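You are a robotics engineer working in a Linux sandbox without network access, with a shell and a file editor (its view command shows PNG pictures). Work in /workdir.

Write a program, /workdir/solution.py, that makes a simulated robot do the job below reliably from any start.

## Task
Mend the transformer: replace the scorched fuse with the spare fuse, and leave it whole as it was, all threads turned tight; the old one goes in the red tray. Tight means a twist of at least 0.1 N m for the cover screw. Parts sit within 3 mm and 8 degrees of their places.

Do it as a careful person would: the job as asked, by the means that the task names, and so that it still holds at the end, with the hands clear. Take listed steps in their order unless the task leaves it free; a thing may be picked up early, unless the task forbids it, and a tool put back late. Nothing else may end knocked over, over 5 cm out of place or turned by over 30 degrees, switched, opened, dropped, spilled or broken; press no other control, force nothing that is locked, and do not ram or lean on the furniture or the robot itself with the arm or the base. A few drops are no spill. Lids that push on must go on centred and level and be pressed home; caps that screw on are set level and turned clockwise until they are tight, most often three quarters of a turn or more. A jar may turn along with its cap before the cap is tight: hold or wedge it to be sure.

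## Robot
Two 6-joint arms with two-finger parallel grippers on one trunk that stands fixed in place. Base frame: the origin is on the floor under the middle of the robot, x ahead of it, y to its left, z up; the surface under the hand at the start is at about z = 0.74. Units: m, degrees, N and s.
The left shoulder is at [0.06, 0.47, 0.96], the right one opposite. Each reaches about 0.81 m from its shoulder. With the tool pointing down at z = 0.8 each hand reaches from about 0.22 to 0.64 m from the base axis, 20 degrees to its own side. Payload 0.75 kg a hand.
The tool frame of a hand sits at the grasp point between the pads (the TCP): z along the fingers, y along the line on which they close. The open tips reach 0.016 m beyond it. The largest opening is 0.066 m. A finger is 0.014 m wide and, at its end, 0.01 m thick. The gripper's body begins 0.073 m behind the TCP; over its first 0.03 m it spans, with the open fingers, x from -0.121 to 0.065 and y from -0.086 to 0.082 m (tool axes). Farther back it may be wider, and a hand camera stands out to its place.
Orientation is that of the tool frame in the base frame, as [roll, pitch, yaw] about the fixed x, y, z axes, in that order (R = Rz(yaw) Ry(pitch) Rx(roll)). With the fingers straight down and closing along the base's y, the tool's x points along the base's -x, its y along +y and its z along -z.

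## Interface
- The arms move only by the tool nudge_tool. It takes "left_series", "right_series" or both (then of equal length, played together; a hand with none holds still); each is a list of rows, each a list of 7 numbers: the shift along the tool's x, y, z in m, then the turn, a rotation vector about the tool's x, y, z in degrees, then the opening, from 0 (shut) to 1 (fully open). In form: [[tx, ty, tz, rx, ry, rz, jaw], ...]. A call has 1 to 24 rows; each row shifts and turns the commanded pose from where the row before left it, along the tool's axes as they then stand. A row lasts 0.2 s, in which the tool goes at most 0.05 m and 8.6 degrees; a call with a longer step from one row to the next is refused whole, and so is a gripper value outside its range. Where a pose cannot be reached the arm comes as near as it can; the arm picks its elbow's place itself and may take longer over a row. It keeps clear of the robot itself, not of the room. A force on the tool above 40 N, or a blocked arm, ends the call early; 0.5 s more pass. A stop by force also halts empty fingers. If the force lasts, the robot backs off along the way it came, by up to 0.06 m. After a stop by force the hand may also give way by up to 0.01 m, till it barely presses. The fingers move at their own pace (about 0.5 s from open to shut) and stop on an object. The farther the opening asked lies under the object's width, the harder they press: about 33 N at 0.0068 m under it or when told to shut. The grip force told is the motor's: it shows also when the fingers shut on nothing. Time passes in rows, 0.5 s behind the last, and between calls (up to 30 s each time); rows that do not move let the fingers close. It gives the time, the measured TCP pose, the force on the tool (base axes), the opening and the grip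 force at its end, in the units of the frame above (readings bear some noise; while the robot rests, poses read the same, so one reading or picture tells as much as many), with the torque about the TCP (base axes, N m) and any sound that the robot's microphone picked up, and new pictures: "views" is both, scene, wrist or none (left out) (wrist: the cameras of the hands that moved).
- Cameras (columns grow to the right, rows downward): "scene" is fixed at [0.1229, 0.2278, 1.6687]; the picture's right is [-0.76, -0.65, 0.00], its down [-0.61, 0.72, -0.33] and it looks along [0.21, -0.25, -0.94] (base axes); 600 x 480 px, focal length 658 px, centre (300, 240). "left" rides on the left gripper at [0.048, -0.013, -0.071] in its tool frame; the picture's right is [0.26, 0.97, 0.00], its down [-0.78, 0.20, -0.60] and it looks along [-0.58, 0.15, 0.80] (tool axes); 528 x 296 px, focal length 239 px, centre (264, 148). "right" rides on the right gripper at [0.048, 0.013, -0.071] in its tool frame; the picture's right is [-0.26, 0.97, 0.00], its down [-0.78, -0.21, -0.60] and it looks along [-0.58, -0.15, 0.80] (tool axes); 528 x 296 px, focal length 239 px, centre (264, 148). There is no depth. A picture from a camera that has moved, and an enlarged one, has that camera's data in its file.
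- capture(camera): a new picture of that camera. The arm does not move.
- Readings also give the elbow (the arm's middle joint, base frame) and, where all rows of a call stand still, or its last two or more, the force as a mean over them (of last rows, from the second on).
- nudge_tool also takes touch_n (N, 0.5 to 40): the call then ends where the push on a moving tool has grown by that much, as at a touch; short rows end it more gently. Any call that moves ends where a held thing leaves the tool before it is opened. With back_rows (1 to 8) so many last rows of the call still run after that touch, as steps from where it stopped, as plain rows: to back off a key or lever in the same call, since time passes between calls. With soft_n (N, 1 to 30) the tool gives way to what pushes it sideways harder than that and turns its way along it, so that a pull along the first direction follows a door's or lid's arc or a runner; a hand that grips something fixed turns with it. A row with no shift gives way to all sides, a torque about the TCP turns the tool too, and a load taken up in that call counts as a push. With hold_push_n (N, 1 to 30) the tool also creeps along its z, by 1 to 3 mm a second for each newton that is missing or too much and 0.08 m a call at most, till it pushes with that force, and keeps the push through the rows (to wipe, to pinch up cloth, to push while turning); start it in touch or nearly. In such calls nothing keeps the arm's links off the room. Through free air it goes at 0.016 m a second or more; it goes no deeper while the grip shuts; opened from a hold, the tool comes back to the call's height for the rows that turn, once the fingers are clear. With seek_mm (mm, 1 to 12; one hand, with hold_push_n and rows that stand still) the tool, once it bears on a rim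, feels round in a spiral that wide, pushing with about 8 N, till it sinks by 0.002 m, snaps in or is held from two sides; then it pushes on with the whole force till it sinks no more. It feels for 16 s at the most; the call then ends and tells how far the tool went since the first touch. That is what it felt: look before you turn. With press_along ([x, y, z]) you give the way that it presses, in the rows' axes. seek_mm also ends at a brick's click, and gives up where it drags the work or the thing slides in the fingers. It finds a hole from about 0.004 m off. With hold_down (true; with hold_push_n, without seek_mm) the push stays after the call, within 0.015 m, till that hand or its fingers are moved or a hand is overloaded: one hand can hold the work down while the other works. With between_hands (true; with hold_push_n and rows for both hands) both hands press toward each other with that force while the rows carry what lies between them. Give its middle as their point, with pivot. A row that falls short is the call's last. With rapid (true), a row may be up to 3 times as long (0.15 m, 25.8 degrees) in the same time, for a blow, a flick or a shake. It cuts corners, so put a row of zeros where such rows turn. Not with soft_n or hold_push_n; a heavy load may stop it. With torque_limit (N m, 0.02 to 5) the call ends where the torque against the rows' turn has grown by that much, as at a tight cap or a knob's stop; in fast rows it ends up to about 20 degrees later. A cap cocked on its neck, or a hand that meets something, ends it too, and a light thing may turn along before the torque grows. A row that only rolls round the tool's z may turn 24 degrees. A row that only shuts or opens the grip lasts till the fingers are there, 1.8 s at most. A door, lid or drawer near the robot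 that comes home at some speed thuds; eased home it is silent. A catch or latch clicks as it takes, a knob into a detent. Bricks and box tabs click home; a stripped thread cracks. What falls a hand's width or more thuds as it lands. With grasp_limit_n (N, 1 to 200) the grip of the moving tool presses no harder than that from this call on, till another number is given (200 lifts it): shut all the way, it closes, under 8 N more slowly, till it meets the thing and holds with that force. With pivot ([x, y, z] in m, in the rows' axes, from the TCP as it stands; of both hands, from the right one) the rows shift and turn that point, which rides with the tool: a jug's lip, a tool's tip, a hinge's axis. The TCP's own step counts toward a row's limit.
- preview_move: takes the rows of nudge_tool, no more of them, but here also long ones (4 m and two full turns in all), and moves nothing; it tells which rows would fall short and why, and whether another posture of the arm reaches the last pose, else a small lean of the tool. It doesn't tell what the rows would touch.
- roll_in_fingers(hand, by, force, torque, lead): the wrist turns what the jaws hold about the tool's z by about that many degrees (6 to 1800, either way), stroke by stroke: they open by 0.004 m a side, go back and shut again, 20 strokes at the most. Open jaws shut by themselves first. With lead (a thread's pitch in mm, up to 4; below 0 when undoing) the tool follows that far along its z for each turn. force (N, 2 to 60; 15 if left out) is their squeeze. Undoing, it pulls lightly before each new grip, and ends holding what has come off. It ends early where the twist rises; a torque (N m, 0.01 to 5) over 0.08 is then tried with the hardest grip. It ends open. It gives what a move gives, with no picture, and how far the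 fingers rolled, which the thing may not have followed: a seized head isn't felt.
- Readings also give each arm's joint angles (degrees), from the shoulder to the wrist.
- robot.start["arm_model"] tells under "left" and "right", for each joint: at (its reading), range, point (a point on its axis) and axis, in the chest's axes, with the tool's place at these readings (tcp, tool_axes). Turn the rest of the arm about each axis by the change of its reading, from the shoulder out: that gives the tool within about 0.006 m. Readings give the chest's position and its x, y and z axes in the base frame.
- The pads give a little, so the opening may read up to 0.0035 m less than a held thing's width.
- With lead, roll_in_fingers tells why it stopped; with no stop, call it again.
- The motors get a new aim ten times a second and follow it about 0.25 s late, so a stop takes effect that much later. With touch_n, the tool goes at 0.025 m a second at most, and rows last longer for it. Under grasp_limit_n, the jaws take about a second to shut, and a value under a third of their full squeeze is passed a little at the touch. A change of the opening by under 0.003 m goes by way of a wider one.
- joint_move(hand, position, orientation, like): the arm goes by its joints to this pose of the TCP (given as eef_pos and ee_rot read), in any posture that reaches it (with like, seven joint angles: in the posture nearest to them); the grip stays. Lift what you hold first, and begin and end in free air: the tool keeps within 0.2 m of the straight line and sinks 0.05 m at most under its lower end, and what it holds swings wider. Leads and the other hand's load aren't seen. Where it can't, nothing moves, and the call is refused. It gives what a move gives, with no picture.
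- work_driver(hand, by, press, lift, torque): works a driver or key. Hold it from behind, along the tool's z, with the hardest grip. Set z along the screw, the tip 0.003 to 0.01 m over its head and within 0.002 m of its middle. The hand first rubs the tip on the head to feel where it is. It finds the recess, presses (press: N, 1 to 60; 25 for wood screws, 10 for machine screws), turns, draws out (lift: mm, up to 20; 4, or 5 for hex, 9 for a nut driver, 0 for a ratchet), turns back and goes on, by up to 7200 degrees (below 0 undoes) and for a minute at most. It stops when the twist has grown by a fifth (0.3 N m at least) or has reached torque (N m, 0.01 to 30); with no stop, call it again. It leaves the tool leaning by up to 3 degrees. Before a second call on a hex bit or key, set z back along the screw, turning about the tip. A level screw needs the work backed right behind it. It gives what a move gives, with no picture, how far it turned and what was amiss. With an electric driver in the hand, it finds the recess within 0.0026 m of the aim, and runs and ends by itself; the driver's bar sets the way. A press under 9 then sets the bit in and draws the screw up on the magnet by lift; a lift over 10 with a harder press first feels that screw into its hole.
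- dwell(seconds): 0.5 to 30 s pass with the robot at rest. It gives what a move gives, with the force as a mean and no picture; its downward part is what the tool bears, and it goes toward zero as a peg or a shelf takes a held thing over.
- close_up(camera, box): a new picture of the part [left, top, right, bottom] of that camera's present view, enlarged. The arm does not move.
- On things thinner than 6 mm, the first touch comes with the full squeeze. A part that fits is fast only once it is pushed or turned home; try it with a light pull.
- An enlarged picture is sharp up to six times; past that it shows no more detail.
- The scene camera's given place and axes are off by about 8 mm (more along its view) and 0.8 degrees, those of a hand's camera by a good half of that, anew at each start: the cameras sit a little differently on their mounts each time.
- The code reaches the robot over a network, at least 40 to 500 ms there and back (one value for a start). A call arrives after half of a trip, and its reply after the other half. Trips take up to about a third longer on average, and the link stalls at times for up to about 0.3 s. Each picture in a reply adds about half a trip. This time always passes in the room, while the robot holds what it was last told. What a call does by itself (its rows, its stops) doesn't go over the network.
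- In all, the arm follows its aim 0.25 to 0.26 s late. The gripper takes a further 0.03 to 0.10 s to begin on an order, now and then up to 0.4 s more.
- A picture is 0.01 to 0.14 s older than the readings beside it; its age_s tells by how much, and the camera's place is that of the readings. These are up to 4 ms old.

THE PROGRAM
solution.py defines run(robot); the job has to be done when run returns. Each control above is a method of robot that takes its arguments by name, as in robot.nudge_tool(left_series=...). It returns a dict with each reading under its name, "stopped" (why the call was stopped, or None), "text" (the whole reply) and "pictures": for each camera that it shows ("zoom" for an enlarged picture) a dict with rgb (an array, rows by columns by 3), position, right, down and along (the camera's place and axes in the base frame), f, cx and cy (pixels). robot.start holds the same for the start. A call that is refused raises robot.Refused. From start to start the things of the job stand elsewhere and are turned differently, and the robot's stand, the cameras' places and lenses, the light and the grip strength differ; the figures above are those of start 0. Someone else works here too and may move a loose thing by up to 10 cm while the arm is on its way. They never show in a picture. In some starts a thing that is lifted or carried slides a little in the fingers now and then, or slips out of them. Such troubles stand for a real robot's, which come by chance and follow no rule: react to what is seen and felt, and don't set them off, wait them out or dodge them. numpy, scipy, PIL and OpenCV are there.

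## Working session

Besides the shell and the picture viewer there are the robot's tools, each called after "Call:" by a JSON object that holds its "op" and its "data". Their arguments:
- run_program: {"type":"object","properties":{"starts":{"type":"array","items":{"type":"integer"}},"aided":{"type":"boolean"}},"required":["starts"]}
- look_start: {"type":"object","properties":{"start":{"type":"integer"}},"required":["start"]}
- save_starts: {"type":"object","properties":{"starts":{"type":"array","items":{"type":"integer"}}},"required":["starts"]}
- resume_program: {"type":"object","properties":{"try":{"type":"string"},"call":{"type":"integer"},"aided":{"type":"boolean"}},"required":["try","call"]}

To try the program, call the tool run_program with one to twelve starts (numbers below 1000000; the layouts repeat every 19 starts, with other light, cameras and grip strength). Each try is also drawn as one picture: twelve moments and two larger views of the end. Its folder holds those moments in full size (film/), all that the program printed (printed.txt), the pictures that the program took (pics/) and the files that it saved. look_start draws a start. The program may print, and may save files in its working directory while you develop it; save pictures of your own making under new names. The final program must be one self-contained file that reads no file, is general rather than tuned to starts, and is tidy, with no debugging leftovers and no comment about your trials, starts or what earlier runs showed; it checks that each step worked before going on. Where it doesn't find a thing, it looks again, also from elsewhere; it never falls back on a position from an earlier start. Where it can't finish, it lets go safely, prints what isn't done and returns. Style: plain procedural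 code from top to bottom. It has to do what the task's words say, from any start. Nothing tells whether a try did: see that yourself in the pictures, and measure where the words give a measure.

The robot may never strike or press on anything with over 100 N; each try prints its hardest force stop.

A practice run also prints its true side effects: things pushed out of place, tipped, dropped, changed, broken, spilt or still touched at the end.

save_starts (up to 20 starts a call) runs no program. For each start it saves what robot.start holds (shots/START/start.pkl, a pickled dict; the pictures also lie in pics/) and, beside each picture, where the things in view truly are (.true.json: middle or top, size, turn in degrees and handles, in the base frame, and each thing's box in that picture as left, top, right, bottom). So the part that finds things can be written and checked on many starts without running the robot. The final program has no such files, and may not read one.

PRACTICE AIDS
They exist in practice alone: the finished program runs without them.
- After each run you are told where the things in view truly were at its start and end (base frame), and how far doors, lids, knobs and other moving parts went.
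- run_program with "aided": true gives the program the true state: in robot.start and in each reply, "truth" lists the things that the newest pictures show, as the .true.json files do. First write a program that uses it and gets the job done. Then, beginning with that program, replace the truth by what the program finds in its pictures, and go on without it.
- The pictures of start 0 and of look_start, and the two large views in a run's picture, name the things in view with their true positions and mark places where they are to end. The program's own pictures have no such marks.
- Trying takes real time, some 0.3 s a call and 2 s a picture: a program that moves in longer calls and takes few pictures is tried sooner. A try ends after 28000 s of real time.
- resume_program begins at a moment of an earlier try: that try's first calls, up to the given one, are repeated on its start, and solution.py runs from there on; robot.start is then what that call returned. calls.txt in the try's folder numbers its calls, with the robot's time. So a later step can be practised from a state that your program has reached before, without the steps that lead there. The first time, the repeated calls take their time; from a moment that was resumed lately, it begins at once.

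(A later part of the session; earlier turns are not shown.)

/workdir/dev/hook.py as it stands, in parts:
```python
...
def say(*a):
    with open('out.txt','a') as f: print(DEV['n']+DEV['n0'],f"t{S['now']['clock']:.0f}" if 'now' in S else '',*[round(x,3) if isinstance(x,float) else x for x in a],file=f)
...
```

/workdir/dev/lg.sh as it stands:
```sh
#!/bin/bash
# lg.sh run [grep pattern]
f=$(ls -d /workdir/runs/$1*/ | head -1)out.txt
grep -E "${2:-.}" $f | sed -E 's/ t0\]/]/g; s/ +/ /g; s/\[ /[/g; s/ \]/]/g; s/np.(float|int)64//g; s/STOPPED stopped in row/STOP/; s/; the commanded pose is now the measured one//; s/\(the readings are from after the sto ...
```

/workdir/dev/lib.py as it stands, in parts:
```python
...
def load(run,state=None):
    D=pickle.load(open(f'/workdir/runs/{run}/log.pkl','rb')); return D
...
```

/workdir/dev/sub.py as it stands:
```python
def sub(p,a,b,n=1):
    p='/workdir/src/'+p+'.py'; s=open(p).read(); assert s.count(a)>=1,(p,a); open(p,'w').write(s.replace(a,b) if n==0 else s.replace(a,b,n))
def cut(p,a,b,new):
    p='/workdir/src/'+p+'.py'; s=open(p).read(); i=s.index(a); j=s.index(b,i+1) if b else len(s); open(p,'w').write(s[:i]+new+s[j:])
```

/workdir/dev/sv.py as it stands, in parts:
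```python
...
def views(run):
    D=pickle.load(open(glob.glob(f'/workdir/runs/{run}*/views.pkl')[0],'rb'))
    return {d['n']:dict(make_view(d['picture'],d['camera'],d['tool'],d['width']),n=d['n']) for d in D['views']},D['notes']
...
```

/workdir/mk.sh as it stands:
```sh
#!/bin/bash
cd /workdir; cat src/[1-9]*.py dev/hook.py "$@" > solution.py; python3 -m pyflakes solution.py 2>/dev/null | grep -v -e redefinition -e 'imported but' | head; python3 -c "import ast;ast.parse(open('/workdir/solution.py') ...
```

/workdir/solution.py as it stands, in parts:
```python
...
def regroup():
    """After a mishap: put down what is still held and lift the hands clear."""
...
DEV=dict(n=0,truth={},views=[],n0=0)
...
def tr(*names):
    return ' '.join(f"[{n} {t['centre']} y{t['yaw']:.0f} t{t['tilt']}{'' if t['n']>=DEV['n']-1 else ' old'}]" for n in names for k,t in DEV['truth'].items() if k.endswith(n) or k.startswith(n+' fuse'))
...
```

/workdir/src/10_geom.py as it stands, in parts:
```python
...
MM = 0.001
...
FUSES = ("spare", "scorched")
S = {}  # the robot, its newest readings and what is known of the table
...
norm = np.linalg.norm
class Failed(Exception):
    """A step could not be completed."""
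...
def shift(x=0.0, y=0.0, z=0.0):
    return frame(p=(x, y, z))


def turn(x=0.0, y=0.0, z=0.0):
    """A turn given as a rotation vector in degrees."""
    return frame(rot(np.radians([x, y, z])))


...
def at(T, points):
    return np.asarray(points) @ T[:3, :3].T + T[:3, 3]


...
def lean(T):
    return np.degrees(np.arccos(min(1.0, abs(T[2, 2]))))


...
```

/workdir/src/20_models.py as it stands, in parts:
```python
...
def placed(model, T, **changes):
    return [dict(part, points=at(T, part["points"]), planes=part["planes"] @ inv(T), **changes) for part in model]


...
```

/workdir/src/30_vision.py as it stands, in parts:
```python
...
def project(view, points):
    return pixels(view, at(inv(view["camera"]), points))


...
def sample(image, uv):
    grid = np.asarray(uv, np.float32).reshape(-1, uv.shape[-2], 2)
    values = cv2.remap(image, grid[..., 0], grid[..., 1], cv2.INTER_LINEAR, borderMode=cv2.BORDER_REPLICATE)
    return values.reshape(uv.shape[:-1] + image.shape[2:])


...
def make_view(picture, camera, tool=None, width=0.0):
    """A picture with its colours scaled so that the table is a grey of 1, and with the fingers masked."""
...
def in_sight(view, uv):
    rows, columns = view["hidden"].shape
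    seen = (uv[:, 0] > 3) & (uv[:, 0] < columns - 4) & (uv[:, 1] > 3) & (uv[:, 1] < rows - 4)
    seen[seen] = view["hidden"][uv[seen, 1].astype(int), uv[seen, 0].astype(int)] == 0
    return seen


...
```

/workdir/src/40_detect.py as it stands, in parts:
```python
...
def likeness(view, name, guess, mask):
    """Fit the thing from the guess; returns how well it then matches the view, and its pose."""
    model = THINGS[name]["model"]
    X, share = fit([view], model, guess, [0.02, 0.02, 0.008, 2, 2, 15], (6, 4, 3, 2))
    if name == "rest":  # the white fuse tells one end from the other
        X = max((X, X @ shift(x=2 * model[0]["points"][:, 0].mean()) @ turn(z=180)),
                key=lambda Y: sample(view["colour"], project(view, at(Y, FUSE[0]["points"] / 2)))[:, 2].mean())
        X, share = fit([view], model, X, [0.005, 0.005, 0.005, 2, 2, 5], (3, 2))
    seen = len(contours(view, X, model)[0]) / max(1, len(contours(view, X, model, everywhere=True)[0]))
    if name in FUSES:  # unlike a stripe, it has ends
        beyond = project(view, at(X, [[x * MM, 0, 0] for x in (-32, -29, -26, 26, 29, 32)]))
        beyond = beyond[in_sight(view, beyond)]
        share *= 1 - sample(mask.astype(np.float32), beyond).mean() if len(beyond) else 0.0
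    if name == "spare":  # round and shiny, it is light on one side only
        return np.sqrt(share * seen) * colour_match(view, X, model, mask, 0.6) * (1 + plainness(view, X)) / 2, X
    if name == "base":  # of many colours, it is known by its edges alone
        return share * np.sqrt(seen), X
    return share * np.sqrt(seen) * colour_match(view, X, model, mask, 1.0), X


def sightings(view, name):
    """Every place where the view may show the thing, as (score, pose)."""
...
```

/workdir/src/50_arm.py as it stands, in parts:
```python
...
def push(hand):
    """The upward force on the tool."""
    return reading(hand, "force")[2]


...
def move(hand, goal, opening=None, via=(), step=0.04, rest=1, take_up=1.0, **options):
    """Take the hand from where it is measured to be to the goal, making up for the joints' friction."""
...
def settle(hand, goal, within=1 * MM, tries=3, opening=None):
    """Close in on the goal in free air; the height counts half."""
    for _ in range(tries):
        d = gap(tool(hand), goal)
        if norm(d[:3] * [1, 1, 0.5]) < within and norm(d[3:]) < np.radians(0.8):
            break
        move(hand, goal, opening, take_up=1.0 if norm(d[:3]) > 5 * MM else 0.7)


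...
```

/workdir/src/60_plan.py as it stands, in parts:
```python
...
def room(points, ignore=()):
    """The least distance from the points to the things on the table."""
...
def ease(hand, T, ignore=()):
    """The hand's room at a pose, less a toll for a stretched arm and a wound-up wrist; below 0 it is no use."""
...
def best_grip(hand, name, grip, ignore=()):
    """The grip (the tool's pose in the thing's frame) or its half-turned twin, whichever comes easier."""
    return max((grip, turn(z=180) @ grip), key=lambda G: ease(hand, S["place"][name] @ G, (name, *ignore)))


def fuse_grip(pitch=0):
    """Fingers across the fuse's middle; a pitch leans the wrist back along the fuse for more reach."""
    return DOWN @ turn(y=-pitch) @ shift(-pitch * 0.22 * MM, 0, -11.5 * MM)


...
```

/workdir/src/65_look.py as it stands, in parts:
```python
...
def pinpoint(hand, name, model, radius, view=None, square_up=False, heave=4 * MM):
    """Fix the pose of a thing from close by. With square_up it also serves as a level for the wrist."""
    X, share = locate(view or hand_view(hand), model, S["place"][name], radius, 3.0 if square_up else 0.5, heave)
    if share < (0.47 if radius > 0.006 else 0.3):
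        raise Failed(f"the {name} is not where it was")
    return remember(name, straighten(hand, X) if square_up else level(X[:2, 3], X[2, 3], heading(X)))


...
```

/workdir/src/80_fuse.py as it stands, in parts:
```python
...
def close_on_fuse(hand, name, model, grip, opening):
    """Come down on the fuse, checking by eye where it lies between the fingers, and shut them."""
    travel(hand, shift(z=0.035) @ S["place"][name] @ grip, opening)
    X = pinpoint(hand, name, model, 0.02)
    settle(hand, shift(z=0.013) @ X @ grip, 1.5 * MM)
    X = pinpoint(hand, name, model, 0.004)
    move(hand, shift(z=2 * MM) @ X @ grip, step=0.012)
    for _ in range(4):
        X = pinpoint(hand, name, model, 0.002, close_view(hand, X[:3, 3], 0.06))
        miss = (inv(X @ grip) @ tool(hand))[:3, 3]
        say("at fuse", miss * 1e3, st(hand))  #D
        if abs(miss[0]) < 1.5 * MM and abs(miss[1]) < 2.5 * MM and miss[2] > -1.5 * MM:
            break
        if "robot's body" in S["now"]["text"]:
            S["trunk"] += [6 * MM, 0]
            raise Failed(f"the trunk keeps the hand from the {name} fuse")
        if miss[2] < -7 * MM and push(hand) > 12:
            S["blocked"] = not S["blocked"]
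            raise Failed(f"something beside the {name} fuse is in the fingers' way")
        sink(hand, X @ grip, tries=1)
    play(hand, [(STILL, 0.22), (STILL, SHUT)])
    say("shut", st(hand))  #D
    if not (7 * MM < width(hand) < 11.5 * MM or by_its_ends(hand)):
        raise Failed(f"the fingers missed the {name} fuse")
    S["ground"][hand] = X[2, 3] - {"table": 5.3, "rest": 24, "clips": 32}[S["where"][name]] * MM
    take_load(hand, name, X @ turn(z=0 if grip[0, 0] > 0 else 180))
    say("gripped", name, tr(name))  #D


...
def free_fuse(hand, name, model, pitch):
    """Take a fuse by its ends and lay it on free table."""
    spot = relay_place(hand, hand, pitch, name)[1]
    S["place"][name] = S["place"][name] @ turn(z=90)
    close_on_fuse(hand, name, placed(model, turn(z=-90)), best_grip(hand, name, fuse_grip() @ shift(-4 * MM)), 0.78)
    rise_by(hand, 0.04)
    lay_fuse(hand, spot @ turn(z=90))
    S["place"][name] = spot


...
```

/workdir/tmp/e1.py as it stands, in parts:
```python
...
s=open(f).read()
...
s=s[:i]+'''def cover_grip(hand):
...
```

```bash
cd /workdir; cat src/90_run.py; cat src/60_plan.py; cat dev/s4.py; cat dev/g18.py
```

```text
# ---------------------------------------------------------------- the job

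def begin(robot):
    start = robot.start
    S.clear()
    S.update(robot=robot, now=start, model=start["arm_model"], sounds=[], place={}, mount={}, load={}, ground={})
    S.update(rise=0.0, misses=0, snapped=False, trunk=np.array([0.15, 0.814]), drawn={}, strewn=[])
    S["lens"] = {hand: {key: start["pictures"][hand][key] for key in ("f", "cx", "cy")} for hand in HANDS}
    S["jaw"] = {hand: OPEN for hand in HANDS}
    for key in ("slack", "zero", "skew"):
        S[key] = {hand: np.zeros(6) for hand in HANDS}
    S["where"] = {"cover": "base", "scorched": "clips", "spare": "rest"}
    S["home"], S["origin"] = dict(S["where"]), {}
    S["at work"], S["screw in doubt"], S["blocked"], S["laid"] = set(HANDS), False, False, np.zeros(2)


def working_hand():
    """Of the hands that reach the transformer with ease, the one nearer to the spare."""
    reach = {hand: stretch(hand, S["place"]["cover"] @ DOWN) for hand in HANDS}
    able = [hand for hand in HANDS if reach[hand] < 0.535] or [min(HANDS, key=reach.get)]
    return min(able, key=lambda hand: stretch(hand, S["place"]["spare"] @ DOWN))


def find_things(_):
    for hand in HANDS:
        if stretch(hand, tool(hand)) > 0.59:
            fold_arm(hand)
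        move(hand, within_reach(hand, raised(tool(hand), 1.05)))
    survey(["cover", "tray", "rest", "stand"])
    S["hand"] = working_hand()
    say("hand", S["hand"])  #D


def note_loss(hand):
    """A thing has slipped out of the fingers: back to where it was taken from, or onto what lay under it."""
    name, held = S["load"].pop(hand)
    X = tool(hand) @ held
    if name == "cover":
        S["where"][name], S["screw in doubt"] = "fallen", True
    elif norm(X[:2, 3] - S["place"][name][:2, 3]) < 0.015:
        S["where"][name] = S["origin"][name]
        return
    else:
        S["where"][name] = "table"
    S["place"][name] = level(X[:2, 3], THINGS[name]["z"], heading(X))


def regroup():
    """After a mishap: put down what is still held and lift the hands clear."""
    for hand in sorted(S["at work"] | set(S["load"])):
        if hand in S["load"] and not gripping(hand):
            note_loss(hand)
        if hand not in S["load"]:
            set_jaws(hand, max(S["jaw"][hand], AJAR))
        rise_by(hand, 0.045)
        if hand in S["load"] and S["load"][hand][0] == "cover":
            park_cover(hand)
        elif hand in S["load"]:
            lay_fuse(hand, relay_place(hand, hand, 0, S["load"][hand][0])[1])


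def attempt(step):
    """Try a step a few times; True once it has passed its checks."""
    for count in range(6):
        try:
            if count:
                regroup()
            if count == 3:  # the wrists' errors may have been misjudged: measure them afresh
                S["zero"] = {hand: np.zeros(6) for hand in HANDS}
            step(S.get("hand"))
            return True
        except (Failed, S["robot"].Refused) as trouble:
            print(f"{step.__name__}: {trouble}")
            say("TROUBLE", step.__name__, trouble, tr("cover", "base", "screw", "spare", "scorched", "tray"))  #D
    return False


def let_go():
    """Lower whatever is still held until it bears, and open the fingers."""
    for hand in list(S["load"]):
        move(hand, shift(z=TABLE + TIPS - tool(hand)[2, 3]) @ tool(hand), step=0.005, touch_n=15)
        set_jaws(hand, OPEN)
        del S["load"][hand]
        rise_by(hand, 0.06)


def withdraw():
    for action in (regroup, let_go, clear_hands):
        try:
            action()
        except (Failed, S["robot"].Refused) as trouble:
            print(f"{action.__name__}: {trouble}")


STEPS = [(find_things, "find the things"),
         (open_transformer, "undo the screw and take the cover off"),
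         (bin_old_fuse, "put the scorched fuse in the tray"),
         (fit_spare, "fit the spare fuse"),
         (close_transformer, "put the cover back"),
         (tighten_screw, "tighten the cover screw"),
         (turn_back, "leave the transformer facing as it did")]


def run(robot):
    begin(robot)
    for i, (step, _) in enumerate(STEPS):
        mark(step.__name__)  #D
        if not attempt(step):
            print("Not done: " + "; ".join(words for _, words in STEPS[i:]))
            break
    withdraw()
# ---------------------------------------------------------------- keeping clear of things

# Boxes round each thing, in its own frame: x from, x to, half the width, height above the table
BOXES = {"base": [(-0.068, 0.096, 0.029, 0.06)],
         "cover": [(-0.066, 0.066, 0.027, 0.062)],
         "tray": [(-0.055, 0.055, 0.04, 0.024)],
         "rest": [(-0.028, 0.063, 0.02, 0.03)],
         "stand": [(-0.04, 0.04, 0.04, 0.066), (-0.022, 0.022, 0.022, 0.215)],
         "spare": [(-0.019, 0.019, 0.006, 0.011)],
         "scorched": [(-0.019, 0.019, 0.006, 0.011)]}
OUTLINE = np.array([(-121, -25), (-121, 25), (-30, 86), (30, 86), (65, 35), (65, -35), (30, -86), (-30, -86)]) * MM
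BODY = np.array([[*scale * (a + t * (b - a)), -z] for a, b in zip(OUTLINE, np.roll(OUTLINE, 1, 0))
                 for t in (0, 0.33, 0.67) for scale, z in ((0.6, 0.073), (1, 0.073), (1, 0.12), (1, 0.17))])
FINGERS = np.vstack([finger_tip(0.026, side, length) for side in (1, -1) for length in (30, 60)])
COVER_RIM = np.array([[x, y, -55] for x in np.linspace(-66, 66, 7) for y in (-27, 0, 27)]) * MM
NOTHING = np.zeros((0, 3))
# Balls round one side of the shut gripper that the robot keeps off its trunk (centre, radius); two ride on the finger
BALLS = np.array([[1, 5, 10, 34], [0, 6, -45, 54], [3, 42, -102, 70], [-118, 10, -115, 31], [55, 0, -92, 37]]) * MM


def room(points, ignore=()):
    """The least distance from the points to the things on the table."""
    least = 1.0
    for name, X in S["place"].items():
        if name not in ignore:
            x, y, z = at(inv(level(X[:2, 3], TABLE, heading(X))), points).T
            for x0, x1, half, top in BOXES[name]:
                out = np.c_[np.maximum(x0 - x, x - x1), abs(y) - half, z - top]
                least = min(least, (norm(out.clip(0), axis=1) + out.max(1).clip(None, 0)).min())
    return least


def footprint(name):
    """Points round a thing, at the height of the table."""
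    X = S["place"][name]
    outline = [[x, y, 0] for x0, x1, half, _ in BOXES[name] for x in np.linspace(x0, x1, 5) for y in (half, -half)]
    return at(level(X[:2, 3], TABLE, heading(X)), outline)


def trunk_room(hand, T, opening=AJAR):
    """How far the gripper stays from where the robot would stop it at the front or the top of its trunk."""
    balls = BALLS + np.outer([1, 1, 0, 0, 0], [0, 0.033 * opening, 0, 0])
    balls = np.r_[balls, balls * [1, -1, 1, 1]]
    out = at(advanced(T, -S["skew"][hand]), balls[:, :3])[:, [0, 2]] - S["trunk"]
    return (norm(out.clip(0), axis=1) - balls[:, 3]).min()


def shortfall(hand, name, grips, ignore):
    """How far to draw a thing away from the trunk so that the hand has room at these (pose, opening) pairs."""
    distance, most = 0.0, 0.035 - S["drawn"].get(name, 0.0)
    while (distance < most and min(trunk_room(hand, shift(distance) @ T, opening) for T, opening in grips) < 0.012
           and room(footprint(name) + [distance, 0, 0], ignore) > 0.006):
        distance += 1 * MM
    say("shortfall", name, distance, S["place"][name][0, 3], S["skew"][hand][:3] * 1e3)  #D
    return distance


def elbow(hand, T):
    wrist, root = at(T, [0, 0, -0.2]), shoulder(hand)
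    along = unit(wrist - root)
    bend = np.sqrt(max(0.0, 0.306 ** 2 - (stretch(hand, T) / 2) ** 2))
    return (wrist + root) / 2 + bend * unit([0, 0, 1] - along[2] * along)


def arm_points(hand, T, load=NOTHING):
    """Points on the gripper, on its load and under the forearm."""
    forearm = np.linspace(at(T, [0, 0, -0.2]), elbow(hand, T), 8) - [0, 0, 0.04]
    return np.r_[at(T, np.r_[BODY, FINGERS, load]), forearm]


def ease(hand, T, ignore=()):
    """The hand's room at a pose, less a toll for a stretched arm and a wound-up wrist; below 0 it is no use."""
    reach, roll = stretch(hand, T), abs(wrist_roll(hand, T))
    if reach > 0.592 or roll > 150:
        return -reach - roll / 1000
    space = min(room(arm_points(hand, T), ignore), trunk_room(hand, T), 0.04)
    return space - 0.4 * max(0.0, reach - 0.555) - roll * 3e-5


def ease_leaning(hand, T, ignore):
    """As ease, with a toll for a wrist that is nearly straight or bent far."""
    bend = np.degrees(np.arccos(unit(at(T, [0, 0, -0.2]) - elbow(hand, T)) @ T[:3, 2]))
    toll = 2e-3 * max(0.0, abs(bend - 70) - 40) + 1e-3 * max(0.0, abs(wrist_roll(hand, T)) - 125)
    return ease(hand, T, ignore) - toll


def best_grip(hand, name, grip, ignore=()):
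    """The grip (the tool's pose in the thing's frame) or its half-turned twin, whichever comes easier."""
    return max((grip, turn(z=180) @ grip), key=lambda G: ease(hand, S["place"][name] @ G, (name, *ignore)))


def fuse_grip(pitch=0):
    """Fingers across the fuse's middle; a pitch leans the wrist back along the fuse for more reach."""
    return DOWN @ turn(y=-pitch) @ shift(-pitch * 0.22 * MM, 0, -11.5 * MM)


COVER_GRIP = shift(z=-3 * MM) @ DOWN
ROLLED = shift(0, 27 * MM, -55 * MM) @ turn(x=-48) @ shift(0, -27 * MM, 55 * MM)  # the cover, leaned on its edge


def free_spots(hand):
    """Points in the hand's reach on the strip of table that the things stand on, and the strip's limits."""
    xs = np.concatenate([footprint(name)[:, 0] for name in ("base", "tray", "rest")])
    near, far = np.clip(min(xs), 0.21, 0.31), max(xs)
    grid = np.array([(x, y) for x in np.arange(max(near + 0.02, 0.26), far - 0.02, 0.01)
                     for y in np.arange(-0.5, 0.5, 0.015)])
    reach = norm(grid - shoulder(hand)[:2], axis=1)
    return grid[(reach > 0.25) & (reach < 0.59)], near, far


def detour(xy):
    """A toll for a spot that is far from the base or behind the screwdriver."""
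    base, stand = (S["place"][name][:2, 3] for name in ("base", "stand"))
    return 0.05 * norm(xy - base) + 0.15 * max(0.0, 0.15 - norm(np.linspace(base, xy, 8) - stand, axis=1).min())


def parking_place(hand, grip):
    """Where to stand the cover: with room round it, close to the base, not where its screw may have fallen,
    and out of the way of the fuses and of the rest, should that have to be drawn away from the trunk."""
    spots, near, far = free_spots(hand)
    tray, options = S["place"]["tray"][:2, 3], []
    drawn = [max(0.0, 0.26 - S["place"]["rest"][0, 3]) * (S["where"]["spare"] == "rest"), 0, 0]
    for xy in spots:
        if room(np.array([[*xy, TABLE]]), ["cover"]) < 0.035:
            continue
        strewn = max([0.0] + [0.13 - norm(xy - point) for point in S["strewn"]])
        for swing in range(-90, 91, 15):
            X = level(xy, TABLE + 55 * MM, heading(S["place"]["cover"]) + swing)
            rim = at(X, COVER_RIM)
            if near - 0.005 < rim[:, 0].min() and rim[:, 0].max() < far + 0.01:
                toll = detour(xy) + 0.06 * max(0.0, 0.25 - norm(xy - tray)) + 3e-5 * abs(swing) + 0.3 * strewn
                space = min(room(rim, ["cover"]), room(rim - drawn, set(S["place"]) - {"rest"}), 0.045)
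                options.append((space - toll, toll, X))
    options.sort(key=lambda option: -option[0])
    rated = [(min(score, ease(hand, X @ grip, ["cover"]) + 0.005 - toll), X) for score, toll, X in options[:1000]]
    if not rated:
        raise Failed("there is no room to put the cover down")
    say("parking", max(r[0] for r in rated), len(options))  #D
    return max(rated, key=lambda option: option[0])[1]


def rolling_place(hand, grip):
    """Where the held cover can be rolled over sideways, with room for it to land and for the leaning hand."""
    spots, near, far = free_spots(hand)

    def rating(X):
        body = at(X @ ROLLED @ grip, BODY)
        swept = np.r_[at(X, COVER_RIM), at(X @ shift(y=0.06), COVER_RIM), body[body[:, 2] < TABLE + 0.05]]
        inside = min(swept[:, 0].min() - near + 0.04, far + 0.04 - swept[:, 0].max(), 0.55 - abs(swept[:, 1]).max())
        leaving = np.vstack([arm_points(hand, X @ shift(y=y) @ ROLLED @ grip) for y in (0.03, 0.064)])
        space = min(inside, room(np.r_[swept, leaving], ["cover"]), ease(hand, X @ grip, ["cover"]))
        toll = detour(X[:2, 3]) + 1e-3 * max(0.0, abs(wrist_roll(hand, X @ grip)) - 70)
        return min(space, ease_leaning(hand, X @ ROLLED @ grip, ["cover"])) - toll

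    X = max((level(xy, TABLE + 55 * MM, yaw) for xy in spots[::3] for yaw in range(0, 360, 20)), key=rating)
    say("rolling place", rating(X), X[:3, 3], heading(X), wrist_roll(hand, X @ grip))  #D
    if rating(X) < -0.025:
        raise Failed("there is no room to roll the cover over")
    return X


def relay_place(hand, other, pitch, name):
    """Where a fuse can lie for one hand to take it upright and the other at the pitch: (ease, pose)."""
    best = (-9.0, None)
    for xy in free_spots(hand)[0]:
        toll = detour(xy) + 0.5 * max(0.0, 0.055 - room(np.array([[*xy, TABLE]]), [name]))
        if 0.04 - toll > best[0] and norm(xy - shoulder(other)[:2]) < 0.7:
            for swing in (0, 30, -30):
                X = level(xy, TABLE + 5.3 * MM, bearing(other, xy) + 180 + swing)
                score = ease(other, X @ fuse_grip(pitch), [name])
                if score - toll > best[0]:
                    score = min(score, max(ease(hand, X @ turn(z=flip) @ fuse_grip(), [name]) for flip in (0, 180)))
                    best = max(best, (score - toll, X), key=lambda option: option[0])
    return best


def release_pose(hand, held):
    """The easiest pose from which a fuse, held so, drops well inside the tray: (ease, pose)."""
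    tray, options = S["place"]["tray"], []
    for x, y in [(x, y) for x in (0, -0.022, 0.022) for y in (0, -0.01, 0.01)]:
        point = at(tray, [x, y, 6 * MM])
        for roll in (0, -30, 30, -60, 60):
            for limit in (0.56, 0.575, 0.588):
                upright = level(point[:2], point[2], bearing(hand, point) + 180 - roll) @ DOWN
                T = within_reach(hand, upright, limit - 0.01) @ shift(*-held[:3, 3])
                options.append((ease(hand, T, ["tray", "scorched"]) - 0.3 * np.hypot(x, y) - 2e-4 * lean(T), T))
    return max(options, key=lambda option: option[0])


def viewpoint(hand, point):
    """A pose from which the hand's camera sees the point beyond the shut fingers."""
    yaw = bearing(hand, point) + 180
    poses = [level(point[:2], point[2], yaw - roll) @ DOWN @ turn(y=-pitch) @ shift(0.02, 0, -0.17)
             for pitch in range(0, 46, 5) for roll in (0, -30, 30, -60, 60)]
    return max(poses, key=lambda T: ease(hand, T) - 2e-4 * lean(T))


def past_trunk(T, point):
    """The pose, swung outward about a point on the table until the trunk does not hide that from the camera."""
    for angle in range(0, 41, 2):
        swung = shift(*point) @ turn(y=angle) @ shift(*-point) @ T
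        if at(swung, [0.048, 0, -0.071])[0] + point[0] > 0.41:
            break
    return swung


def raised(T, z):
    return shift(z=max(0.0, z - T[2, 3])) @ T


def crossing(hand, A, B):
    """Poses from A, over the hand, to B, with the wrist turning the way that its range allows."""
    roll = reading(hand, "joint angles")[6] * (1 if hand == "right" else -1)
    roll += wrap(wrist_roll(hand, A) - roll)
    swing = bearing(hand, B[:3, 3]) - bearing(hand, A[:3, 3]) + roll - wrist_roll(hand, B)
    first, last = (gap(level(T[:2, 3], T[2, 3], heading(T)) @ DOWN, T) for T in (A, B))
    poses = []
    for t in np.linspace(0, 1, int(max(norm(B[:3, 3] - A[:3, 3]) / 0.038, abs(swing) / 7.5)) + 2):
        p = A[:3, 3] + t * (B[:3, 3] - A[:3, 3])
        upright = level(p[:2], p[2], heading(A) + t * swing) @ DOWN
        poses.append(within_reach(hand, advanced(upright, first + t * (last - first)), 0.588))
    return poses


def clearance(hand, T, load, ignore):
    return min(room(arm_points(hand, T, load), ignore), trunk_room(hand, T, OPEN) + 0.015)


def go_by(hand, route, goal, opening=None):
    if move(hand, goal, opening, via=route):
        raise Failed(f"the {hand} arm was stopped on its way: {S['now']['stopped']}")


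def skim(hand, goal, load, ignore):
    """Across to the goal at its own height, rising only where things are in the way, and ending over it if need be."""
    stations = crossing(hand, shift(z=goal[2, 3] - tool(hand)[2, 3]) @ tool(hand), goal)
    poses = stations[:1] + [T for A, B in zip(stations, stations[1:]) for T in between(A, B, 0.013, 4)]
    lifts = [max(np.arange(0, 0.15, 0.005),
                 key=lambda z: min(clearance(hand, shift(z=z) @ T, load, ignore), 0.02) - 0.1 * z) for T in poses]
    route = [within_reach(hand, shift(z=max(lifts[max(0, i - 1):i + 2])) @ T, 0.59) for i, T in enumerate(poses)]
    say("skim", goal[:3, 3], (np.array(lifts) * 1e3).round().astype(int))  #D
    go_by(hand, route[:-1], route[-1])


def travel(hand, goal, opening=None, ignore=(), make_way=True):
    """Up, across and down to the goal, no higher than the things on the way make it needful.
    The other hand is first sent out of the way."""
    if S["at work"] - {hand} and make_way:
        stand_by(HANDS[hand == "left"])
    S["at work"].add(hand)
    routes = []
    for z in np.arange(0.80, 1.03, 0.02):
        route = crossing(hand, raised(tool(hand), z), raised(goal, z))
        space = min(clearance(hand, T, NOTHING, ignore) for T in route)
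        routes.append((min(space, 0.025) - 0.03 * z, route))
        if space >= 0.025:
            break
    route = max(routes, key=lambda option: option[0])[1]
    say("travel", hand, goal[:3, 3], "z", min(T[2, 3] for T in route), "room", max(r[0] for r in routes) + 0.024)  #D
    if norm(route[-1][:3, 3] - goal[:3, 3]) < MM:
        route = route[:-1]
    go_by(hand, route, within_reach(hand, goal, 0.594), opening)


def waiting_pose(hand):
    point = np.array([0.25, 0.36 if hand == "left" else -0.36])
    return level(point, 1.05, bearing(hand, point) + 180) @ DOWN


def fold_arm(hand):
    """An arm that is about straight does not follow its tool's steps: take it to its waiting place by its joints."""
    T = waiting_pose(hand)
    angles = Rotation.from_matrix(T[:3, :3]).as_euler("xyz", degrees=True)
    S["now"] = S["robot"].joint_move(hand=hand, position=T[:3, 3].tolist(), orientation=angles.tolist(),
                                     like=[30, -20, 0, 110, 0, 90, 0])
    say("folded", hand, reading(hand, "joint angles"), off(T, tool(hand)), S["now"]["stopped"])  #D


def stand_by(hand):
    if hand in S["at work"]:
        travel(hand, waiting_pose(hand), make_way=False)
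        if norm(gap(tool(hand), waiting_pose(hand))[:3]) > 0.05:
            fold_arm(hand)
        S["at work"].remove(hand)


def clear_hands():
    for hand in HANDS:
        stand_by(hand)


import sys; sys.argv=sys.argv[:1]
exec(open('/workdir/dev/sv.py').read().split("if __name__")[0])
S['place']={}
ims=[]
for run,ns in (('081_start255',(43,57,71,93)),('081_start258',(64,)),('081_start252',(62,)),('081_start248',(120,))):
    V,N=views(run)
    for n in ns:
        v=V[n]; m=colour_mask(v,'light fleck'); ss=sorted(sightings(v,'spare'),key=lambda s:-s[0])[:3]
        im=v['rgb'].copy(); 
        for s,X in ss:
            u=project(v,X[:3,3]); cv2.putText(im,f'{s:.2f}/{plainness(v,X):.2f}',(int(u[0])+8,int(u[1])),0,0.4,(255,0,255))
        e=cv2.morphologyEx(m.astype(np.uint8),cv2.MORPH_GRADIENT,np.ones((2,2),np.uint8))>0; im[e]=(0,255,0)
        ims.append(label(im[:230,60:470].copy(),f'{run[9:]} {n}'))
show(ims,3)
def first(hand):
    bring_spare(hand)
    if S['where']['spare']=='rest':
        take_fuse(hand,'spare'); lay_fuse(hand,relay_place(hand,hand,0,'spare')[1])
def hem(hand):
    DEV['k']=DEV.get('k',0)+1
    opts=[]
    for name,half,xs in (('tray',.040,(-.02,.02)),('cover',.027,(-.04,0,.04)),('rest',.020,(.03,.055)))[(DEV['k']-1)%3:][:1]:
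        for x in xs:
            for s in (1,-1):
                P=shift(x,s*(half+.012))
                X=S['place'][name]@P; X=level(X[:2,3],TABLE+5.3*MM,heading(X))
                e=min(max(ease(hand,X@turn(z=a)@fuse_grip(),[name,'base','spare']) for a in aa) for aa in ((90,270),(0,180)))
                opts.append((e-(X[0,3]<.24),name,P))
    e,name,P=max(opts,key=lambda o:o[0])
    say('HEM',name,e)
    if e<-0.005: DEV['skip']=True; return
    DEV['skip']=False
    X=S['place'][name]@P; X=level(X[:2,3],TABLE+5.3*MM,heading(X))
    old=S['place'][name].copy()
    G=max((turn(z=a)@fuse_grip() for a in (90,270)),key=lambda G:ease(hand,X@G,[name,'base','spare']))
    travel(hand,shift(z=.1)@X@G@shift(x=.03),OPEN); recognise(name,[hand_view(hand)],0.4)
    X=S['place'][name]@P; X=level(X[:2,3],TABLE+5.3*MM,heading(X))
    if name!='cover': S['place'][name]=old
    approach(hand,'spare',best_grip(hand,'spare',fuse_grip()))
    S['place']['spare']=S['place']['spare']@turn(z=90)
    close_on_fuse(hand,'spare',placed(PLAIN_FUSE,turn(z=-90)),best_grip(hand,'spare',fuse_grip()@shift(-4*MM)),0.78)
    rise_by(hand,.04); lay_fuse(hand,X@turn(z=90)); S['place']['spare']=X; S['laid']=np.zeros(2)
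    say('HEMMED',tr('spare',name))
def fetch(hand):
    if DEV['skip']: return
    take_fuse(hand,'spare'); say('FETCHED',tr('spare','tray','rest','cover'))
    lay_fuse(hand,relay_place(hand,hand,0,'spare')[1])
STEPS=STEPS[:1]+[(first,'first')]+[(hem,'hem'),(fetch,'fetch')]*3
```

```bash
cd /workdir; cat dev/s2.py; cat dev/sv.py | head -40; dev/lg.sh 081 'HEM|TROUBLE|STOPPED|at fuse|FETCHED' 170 | head -70
```

```text
exec(open('/workdir/dev/off.py').read())
from multiprocessing import Pool
data=[d for d in pickle.load(open('/workdir/tmp/spare.pkl','rb'))]
old_mask=colour_mask
def new_mask(view,name):
    c=view['colour']; total=c.sum(2)+0.15; r,b=c[...,0]/total,c[...,2]/total
    op=cv2.morphologyEx(total,cv2.MORPH_OPEN,cv2.getStructuringElement(cv2.MORPH_ELLIPSE,(25,25)))
    return ((total>1.25*around(total,25))|((total>1.2*op)&(total>around(total,25))))&(abs(r-b)<0.06)
def plain(view,X):
    a=np.linspace(0,2*np.pi,36,endpoint=False)
    P=np.array([np.c_[(19+d)*np.cos(a),(7+d)*np.sin(a),0*a-5] for d in (10,14,18)])*MM
    uv=project(view,at(X,P.reshape(-1,3))); uv=uv[in_sight(view,uv)]
    if len(uv)<20: return 0
    L=np.log(sample(view['traits'],uv)[:,1]+0.05)
    return (abs(L-np.median(L))<0.15).mean()
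def job(i):
    global colour_mask
    d=data[i]; v=make_view(d['picture'],d['camera'],d['tool'],d['width']); out=[]
    for m in (old_mask,new_mask):
        colour_mask=m; t=time.time(); ss=sightings(v,'spare')
        T=max([(s[0],plain(v,s[1])) for s in ss if norm(s[1][:2,3]-d['p'][:2])<.03]+[(0,0)])
        F=sorted([(s[0],plain(v,s[1])) for s in ss if norm(s[1][:2,3]-d['p'][:2])>=.03 and s[0]>.35],reverse=True)[:3]
        out.append(f"{T[0]:.2f}*{T[1]:.2f} ["+' '.join(f'{a:.2f}*{b:.2f}' for a,b in F)+f"] n{len(ss)}")
    return f"{d['run'][9:]} {d['n']} {d['kind']} "+' | '.join(out)
with Pool(2) as p:
    for l in p.map(job,[i for i in range(len(data)) if i<14 or i%3==0 or data[i]['run'][9:] in('147','82','121','88','84','142')]): print(l)
"sv.py run cols scale [n ...] : draw noted fits on the views"
exec(open('/workdir/dev/off.py').read())
def views(run):
    D=pickle.load(open(glob.glob(f'/workdir/runs/{run}*/views.pkl')[0],'rb'))
    return {d['n']:dict(make_view(d['picture'],d['camera'],d['tool'],d['width']),n=d['n']) for d in D['views']},D['notes']
if __name__=='__main__':
    V,N=views(sys.argv[1]); s=float(sys.argv[3]); want=[int(a) for a in sys.argv[4:]] or list(V); ims=[]
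    for n in want:
        v=V[n]; im=cv2.resize(v['rgb'],None,fx=s,fy=s,interpolation=cv2.INTER_CUBIC)
        for t in N:
            if t['n']==n and 'model' in t: draw(v,t['X'],eval(t['model']) if isinstance(t['model'],str) else t['model'],s,im)
        ims.append(label(im,n))
    show(ims,int(sys.argv[2]))
54 t95 at fuse [.14 -1.46 -1.45] F=[1.1, -2.1, 4.7] Tz=0.09 w=26.3 
64 t110 HEM tray .037
76 t130 at fuse [1. 2.44 -1.36] F=[-6.8, 4.7, 7.5] Tz=0.0 w=52.1 
88 t151 HEMMED [spare [.416, .013, .745] y95 t9] [tray [.347, -.014, .752] y97]
97 t170 at fuse [.39 .34 -.88] F=[-6.4, 7.9, 2.6] Tz=-.03 w=51.0 
116 t199 at fuse [2.73 -1.27 -1.8] F=[-.6, 1.2, 9.5] Tz=0.04 w=26.9 
118 t201 at fuse [2.62 -1.2 -1.33] F=[-3.7, 2.9, 21.0] Tz=-.02 w=27.0 
120 t203 at fuse [2.42 -1.38 -1.56] F=[-10.4, 6.7, 30.3] Tz=-.19 w=27.2 
122 t205 at fuse [2.4 -1.09 -1.3] F=[-18.1, 14.5, 29.8] Tz=-.48 w=27.1 
123 t206 STOP 3 (left hand): the force on the tool passed its limit at 44 N 
126 t209 FETCHED [spare [.33, .225, .788] y130 t9] [tray [.347, -.014, .752] y97] [rest [.245, .199, .751] y-85] [cover [.262, .002, .772] y-103]
134 t222 HEM cover .006
146 t242 at fuse [.1 3.36 -1.91] F=[-4.3, 2.8, 4.3] Tz=-.08 w=51.4 
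148 t244 at fuse [-.19 2.35 -1.19] F=[-2.8, 1.0, 14.6] Tz=0.05 w=52.6 
157 t258 HEMMED [spare [.287, -.044, .745] y77 t10] [cover [.262, .002, .772] y-103]
257 t552 TROUBLE fetch cannot get a good look at the spare [cover [.262, .002, .772] y-103] [base [.259, -.012, .768] y-103] [screw [.262, .002, .796] y-103] [spare [.287
307 t701 TROUBLE fetch cannot find the spare [cover [.262, .002, .772] y-103] [base [.259, -.012, .768] y-103] [screw [.262, .002, .796] y-103] [spare [.287, -.044, .745]
332 t776 TROUBLE fetch cannot find the spare [cover [.262, .002, .772] y-103] [base [.259, -.012, .768] y-103] [screw [.262, .002, .796] y-103] [spare [.287, -.044, .745]
366 t866 TROUBLE fetch the spare is not where it was [cover [.262, .002, .772] y-103] [base [.259, -.012, .768] y-103] [screw [.262, .002, .796] y-103] [spare [.287, -.04
372 t899 TROUBLE fetch the spare is not where it was [cover [.262, .002, .772] y-103] [base [.259, -.012, .768] y-103] [screw [.262, .002, .796] y-103] [spare [.287, -.04
410 t987 TROUBLE fetch cannot find the spare [cover [.262, .002, .772] y-103] [base [.259, -.012, .768] y-103] [screw [.262, .002, .796] y-103] [spare [.287, -.044, .745]
```

```bash
cd /workdir; cat > dev/s5.py <<'EOF'
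import sys; sys.argv=sys.argv[:1]
exec(open('/workdir/dev/sv.py').read().split("if __name__")[0])
from multiprocessing import Pool
S['place']={}
data=[d for d in pickle.load(open('/workdir/tmp/spare.pkl','rb'))]
p0=plainness
def p1(view,X):
    ring = [[(19 + d) * np.cos(a), (7 + d) * np.sin(a), -5] for a in np.radians(range(0, 360, 10)) for d in (10, 14, 18)]
    uv = project(view, at(X, np.array(ring) * MM)); uv=uv[in_sight(view,uv)]
    if len(uv)<=20: return 0.0
    light = np.log(sample(view["traits"], uv)[:, 1] + 0.05)
    return max((abs(light - l) < 0.15).mean() for l in light)
def p2(view,X):
    ring = [[(19 + d) * np.cos(a), (7 + d) * np.sin(a), -5] for a in np.radians(range(0, 360, 10)) for d in (10, 14, 18)]
    uv = project(view, at(X, np.array(ring) * MM)); uv=uv[in_sight(view,uv)]
    c=sample(view['colour'],uv); uv=uv[abs(c[:,0]-c[:,2])/(c.sum(1)+.15)<0.075]
    if len(uv)<=20: return 0.0
    light = np.log(sample(view["traits"], uv)[:, 1] + 0.05)
    return (abs(light - np.median(light)) < 0.15).mean()
def rate(v,X,s):
    b=s/((1+p0(v,X))/2); return f"{b:.2f}*{p0(v,X):.2f}/{p2(v,X):.2f}"
def job(i):
    d=data[i]; v=make_view(d['picture'],d['camera'],d['tool'],d['width'])
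    ss=sorted(sightings(v,'spare'),key=lambda s:-s[0])
    T=[rate(v,X,s) for s,X in ss if norm(X[:2,3]-d['p'][:2])<.03][:1]
    F=[rate(v,X,s) for s,X in ss if norm(X[:2,3]-d['p'][:2])>=.03 and s>.3][:3]
    return f"{d['run'][9:]} {d['n']} {d['kind']} {T} F{F}" if F or not T or float(T[0][:4])<.7 else None
def job2(a):
    run,n=a; v=views(run)[0][n]; ss=sorted(sightings(v,'spare'),key=lambda s:-s[0])[:3]
    return f"{run} {n} {[rate(v,X,s) for s,X in ss if s>.25]}"
with Pool(2) as p:
    for l in p.map(job2,[(r,n) for r,ns in (('081_start255',(43,57,71,93)),('081_start258',(64,)),('081_start252',(62,)),('081_start248',(120,))) for n in ns]): print(l)
    for l in p.map(job,[i for i in range(len(data)) if i<14 or i%3==0 or data[i]['run'][9:] in('147','82','121','88','84','142')]):
        if l: print(l)
EOF
time timeout 400 python3 dev/s5.py
```

```text
081_start255 43 ['0.59*0.67/0.70', '0.58*0.63/0.65', '0.54*0.67/0.71']
081_start255 57 ['0.54*0.75/0.78', '0.48*0.68/0.68', '0.58*0.15/0.52']
081_start255 71 ['0.77*0.71/0.78', '0.76*0.71/0.78', '0.36*0.44/0.57']
081_start255 93 ['0.78*0.90/0.90', '0.78*0.90/0.90', '0.78*0.90/0.90']
081_start258 64 ['0.53*1.00/0.00', '0.67*0.38/0.69', '0.38*0.75/0.74']
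081_start252 62 ['0.64*0.62/0.69', '0.64*0.61/0.70', '0.43*1.00/0.00']
081_start248 120 ['0.83*0.81/0.82', '0.31*0.66/1.00']
250 206 near ['0.93*0.98/0.98'] F['0.69*0.51/0.51', '0.67*0.52/0.52']
250 208 near [] F[]
250 255 near ['0.94*0.98/0.98'] F['0.67*0.51/0.51', '0.64*0.51/0.51']
250 280 near ['0.95*0.97/0.97'] F['0.69*0.52/0.52', '0.69*0.49/0.49']
250 282 near [] F[]
250 210 far ['0.80*0.99/0.99'] F['0.57*0.55/0.55', '0.41*1.00/0.00', '0.43*0.50/0.50']
250 214 far ['0.92*0.98/0.98'] F['0.49*0.50/0.50', '0.46*0.42/0.41', '0.45*0.43/0.43']
250 219 far ['0.34*0.10/0.10'] F['0.69*0.38/0.41', '0.54*0.54/0.54', '0.42*0.50/0.56']
229 238 near ['0.85*0.99/0.99'] F['0.42*1.00/0.00']
226 266 near ['0.86*1.00/1.00'] F['0.50*0.68/0.68']
223 214 near ['0.63*0.96/0.96'] F['0.65*0.52/0.52']
217 209 near ['0.73*0.85/0.85'] F['0.62*0.68/0.68', '0.44*0.63/0.63']
20417 206 near ['0.93*1.00/1.00'] F['0.68*0.69/0.86', '0.40*0.71/0.78', '0.39*0.61/0.59']
147 203 near ['0.88*0.98/0.98'] F['0.49*0.54/0.54']
114 306 near ['0.88*0.97/0.97'] F['0.38*0.70/0.70']
144 194 near ['0.90*1.00/1.00'] F['0.55*0.69/0.62', '0.42*0.45/0.51']
31 283 near ['0.69*0.81/0.81'] F['0.48*0.89/0.89', '0.48*0.89/0.89']
22 232 near ['0.67*0.97/0.97'] F['0.48*0.54/0.54']
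121 213 near ['0.92*0.87/0.87'] F['0.41*0.57/0.57', '0.42*0.45/0.45']
117 235 near ['0.68*0.94/0.94'] F['0.63*0.50/0.50']
84 201 near ['0.81*0.46/0.46'] F['0.50*0.38/0.38']
82 285 near ['0.95*0.83/0.83'] F['0.40*0.53/0.53']
77 218 near ['0.62*0.92/0.92'] F[]
real	1m28.667s
user	2m34.875s
sys	0m1.888s
```

```bash
cd /workdir; cat > tmp/e.py <<'EOF'
import sys; sys.path.insert(0,'dev')
from sub import *
sub('50_arm','''        move(hand, goal, opening, take_up=1.0 if norm(d[:3]) > 5 * MM else 0.7)
''','''        if move(hand, goal, opening, take_up=1.0 if norm(d[:3]) > 5 * MM else 0.7):
            break
''')
sub('80_fuse','''    X = pinpoint(hand, name, model, 0.004)
    move(hand, shift(z=2 * MM) @ X @ grip, step=0.012)
''','''    if not S["now"]["stopped"]:
        move(hand, shift(z=2 * MM) @ pinpoint(hand, name, model, 0.004) @ grip, step=0.012)
''')
sub('80_fuse','''        if miss[2] < -7 * MM and push(hand) > 12:
            S["blocked"] = not S["blocked"]
            raise Failed(f"something beside the {name} fuse is in the fingers' way")
''','''        if miss[2] < -7 * MM and (push(hand) > 12 or S["now"]["stopped"]):
            S["blocked"] = not S["blocked"]
            raise Failed(f"something beside the {name} fuse is in the fingers' way")
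        if push(hand) > 20:
            break
''')
sub('80_fuse','''    """Take a fuse by its ends and lay it on free table."""
''','''    """Take a fuse by its ends, leaning away from what is beside it, and lay it on free table."""
''')
sub('80_fuse','''    close_on_fuse(hand, name, placed(model, turn(z=-90)), best_grip(hand, name, fuse_grip() @ shift(-4 * MM)), 0.78)
''','''    grip = max((best_grip(hand, name, G) for G in (fuse_grip() @ shift(-4 * MM), fuse_grip(20))),
               key=lambda G: ease(hand, S["place"][name] @ G, [name]) - 1e-4 * lean(G))
    say("end grip", lean(grip), ease(hand, S["place"][name] @ grip, [name]))  #D
    close_on_fuse(hand, name, placed(model, turn(z=-90)), grip, 0.78)
''')
sub('65_look','''    if name in FUSES:
        seen = [(score, X) for score, X in seen if room(X[None, :3, 3], [*FUSES, "rest"]) > 0]
''','''    if name in FUSES:  # a fuse is a faint thing, and most likely lies not far from where it was
        seen = [(score + 0.08 * (norm(X[:2, 3] - S["place"][name][:2, 3]) < 0.12), X)
                for score, X in seen if room(X[None, :3, 3], [*FUSES, "rest"]) > 0]
''')
EOF
python3 tmp/e.py; grep -n "def lean" -A4 src/10_geom.py; grep -n 'recognise(\|survey(' src/*.py; grep -n 'def finger_tip' -A10 src/*.py; cat dev/main.py | head -80
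```

```text
76:def lean(T):
77-    return np.degrees(np.arccos(min(1.0, abs(T[2, 2]))))
78-
79-
80-def level(xy, z, yaw):
src/65_look.py:22:def recognise(name, views, trust=0.0):
src/65_look.py:70:def survey(names):
src/65_look.py:74:        names = [name for name in names if not recognise(name, views)]
src/65_look.py:86:        if not recognise(name, [hand_view(hand)], trust):
src/65_look.py:87:            survey([name])
src/65_look.py:107:        if not recognise("tray", [view], trust):
src/65_look.py:108:            survey(["tray"])
src/80_fuse.py:21:        survey(["base"])
src/80_fuse.py:179:            loose = S["where"][name] == home and recognise(name, overview(*OVERVIEWS[0]))
src/80_fuse.py:251:    return any(recognise("tray", [view]) and tray_filled(view) for view in overview(*OVERVIEWS[0]))
src/90_run.py:29:    survey(["cover", "tray", "rest", "stand"])
src/20_models.py:36:def finger_tip(width, side, length):
src/20_models.py-37-    return np.array([[x + dx * d, side * (width / MM / 2 + y + dy * d), 16 - d] for d in (0, length)
src/20_models.py-38-                     for x, dx in ((8.9, 0.206), (-0.9, -0.312)) for y, dy in ((0, 0.077), (1.45, 0.431))]) * MM
src/20_models.py-39-
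src/20_models.py-40-
src/20_models.py-41-# The transformer's frame: origin in the middle of the seated cover's top, x toward the terminal block.
src/20_models.py-42-SEAT = shift(37.4 * MM, 0, -28 * MM)  # the fuse in its clips
src/20_models.py-43-COVER = [block(-65.5, 65.5, -27, 27, -55, 0, "blue", 1.5)]
src/20_models.py-44-HEAD = [solid(np.r_[prism(5.5, 2.2, 2.8), prism(4, 2.8, 4)], "metal")]  # of the cover screw, less its mirroring side
src/20_models.py-45-SCREW = [solid(np.r_[prism(5.5, -2, 0.8), prism(4, 0.8, 2)], "metal"), solid(prism(2.9, -14, -2), "metal")]
src/20_models.py-46-BASE = [block(-68, 96, -29, 29, -60, -55, "plate"),
_run=run
@spied
def run(robot):
    import traceback
    try: _run(robot)
    except Exception as e:
        say('EXC',' < '.join(f'{f.name}:{f.lineno}' for f in traceback.extract_tb(e.__traceback__)[::-1]),repr(e)); print('EXC',repr(e))
```

```bash
cd /workdir; cat > tmp/e.py <<'EOF'
import sys; sys.path.insert(0,'dev')
from sub import *
sub('65_look','''    if name in FUSES:  # a fuse is a faint thing, and most likely lies not far from where it was
        seen = [(score + 0.08 * (norm(X[:2, 3] - S["place"][name][:2, 3]) < 0.12), X)
                for score, X in seen if room(X[None, :3, 3], [*FUSES, "rest"]) > 0]
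''','''    if name in FUSES:  # one that was on the table most likely still lies near there
        credit = 0.08 * (S["where"][name] == "table")
        seen = [(score + credit * (norm(X[:2, 3] - S["place"][name][:2, 3]) < 0.12), X)
                for score, X in seen if room(X[None, :3, 3], [*FUSES, "rest"]) > 0]
''')
EOF
python3 tmp/e.py
python3 - <<'EOF'
s=open('/workdir/dev/g18.py').read()
s=s.replace("(('tray',.040,(-.02,.02)),('cover',.027,(-.04,0,.04)),('rest',.020,(.03,.055)))[(DEV['k']-1)%3:][:1]","(('cover',.027,(-.04,0,.04)),)")
s=s.replace("P=shift(x,s*(half+.012))","P=shift(x,s*(half+.015))")
s=s.replace("[(hem,'hem'),(fetch,'fetch')]*3","[(hem,'hem'),(fetch,'fetch')]")
s+='''
def attempt(step):
    for count in range(3):
        try:
            if count: regroup()
            step(S.get("hand")); return True
        except (Failed, S["robot"].Refused) as trouble:
            say("TROUBLE", step.__name__, trouble, tr("cover","spare"))
    return False
'''
open('/workdir/dev/g19.py','w').write(s)
EOF
./mk.sh dev/g19.py dev/main.py; python3 -c "import ast;ast.parse(open('solution.py').read())"; ls runs | grep 081; for r in runs/081*; do echo $r; grep -h "HEM " $r/printed.txt $r/*.txt 2>/dev/null| sort -u | cut -c1-60; done
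```

```text
081_start247
081_start248
081_start252
081_start253
081_start255
081_start256
081_start258
081_start261
runs/081_start247
134 t222 HEM cover 0.006
64 t110 HEM tray 0.037
runs/081_start248
43 t85 HEM cover 0.038
43 t85 HEM tray -0.726
90 t155 HEM rest 0.002
runs/081_start252
37 t66 HEM cover 0.037
37 t66 HEM tray -0.717
runs/081_start253
315 t738 HEM cover 0.038
401 t890 HEM rest 0.031
54 t112 HEM tray 0.037
runs/081_start255
111 t247 HEM rest -0.642
111 t247 HEM tray 0.038
133 t280 HEM cover 0.028
156 t316 HEM rest -0.642
156 t316 HEM tray 0.038
181 t357 HEM cover 0.028
204 t392 HEM rest -0.642
38 t75 HEM tray 0.038
75 t174 HEM cover 0.022
runs/081_start256
111 t205 HEM cover 0.039
36 t85 HEM tray 0.026
runs/081_start258
39 t80 HEM tray 0.026
runs/081_start261
35 t67 HEM cover 0.038
35 t67 HEM tray -0.692
```

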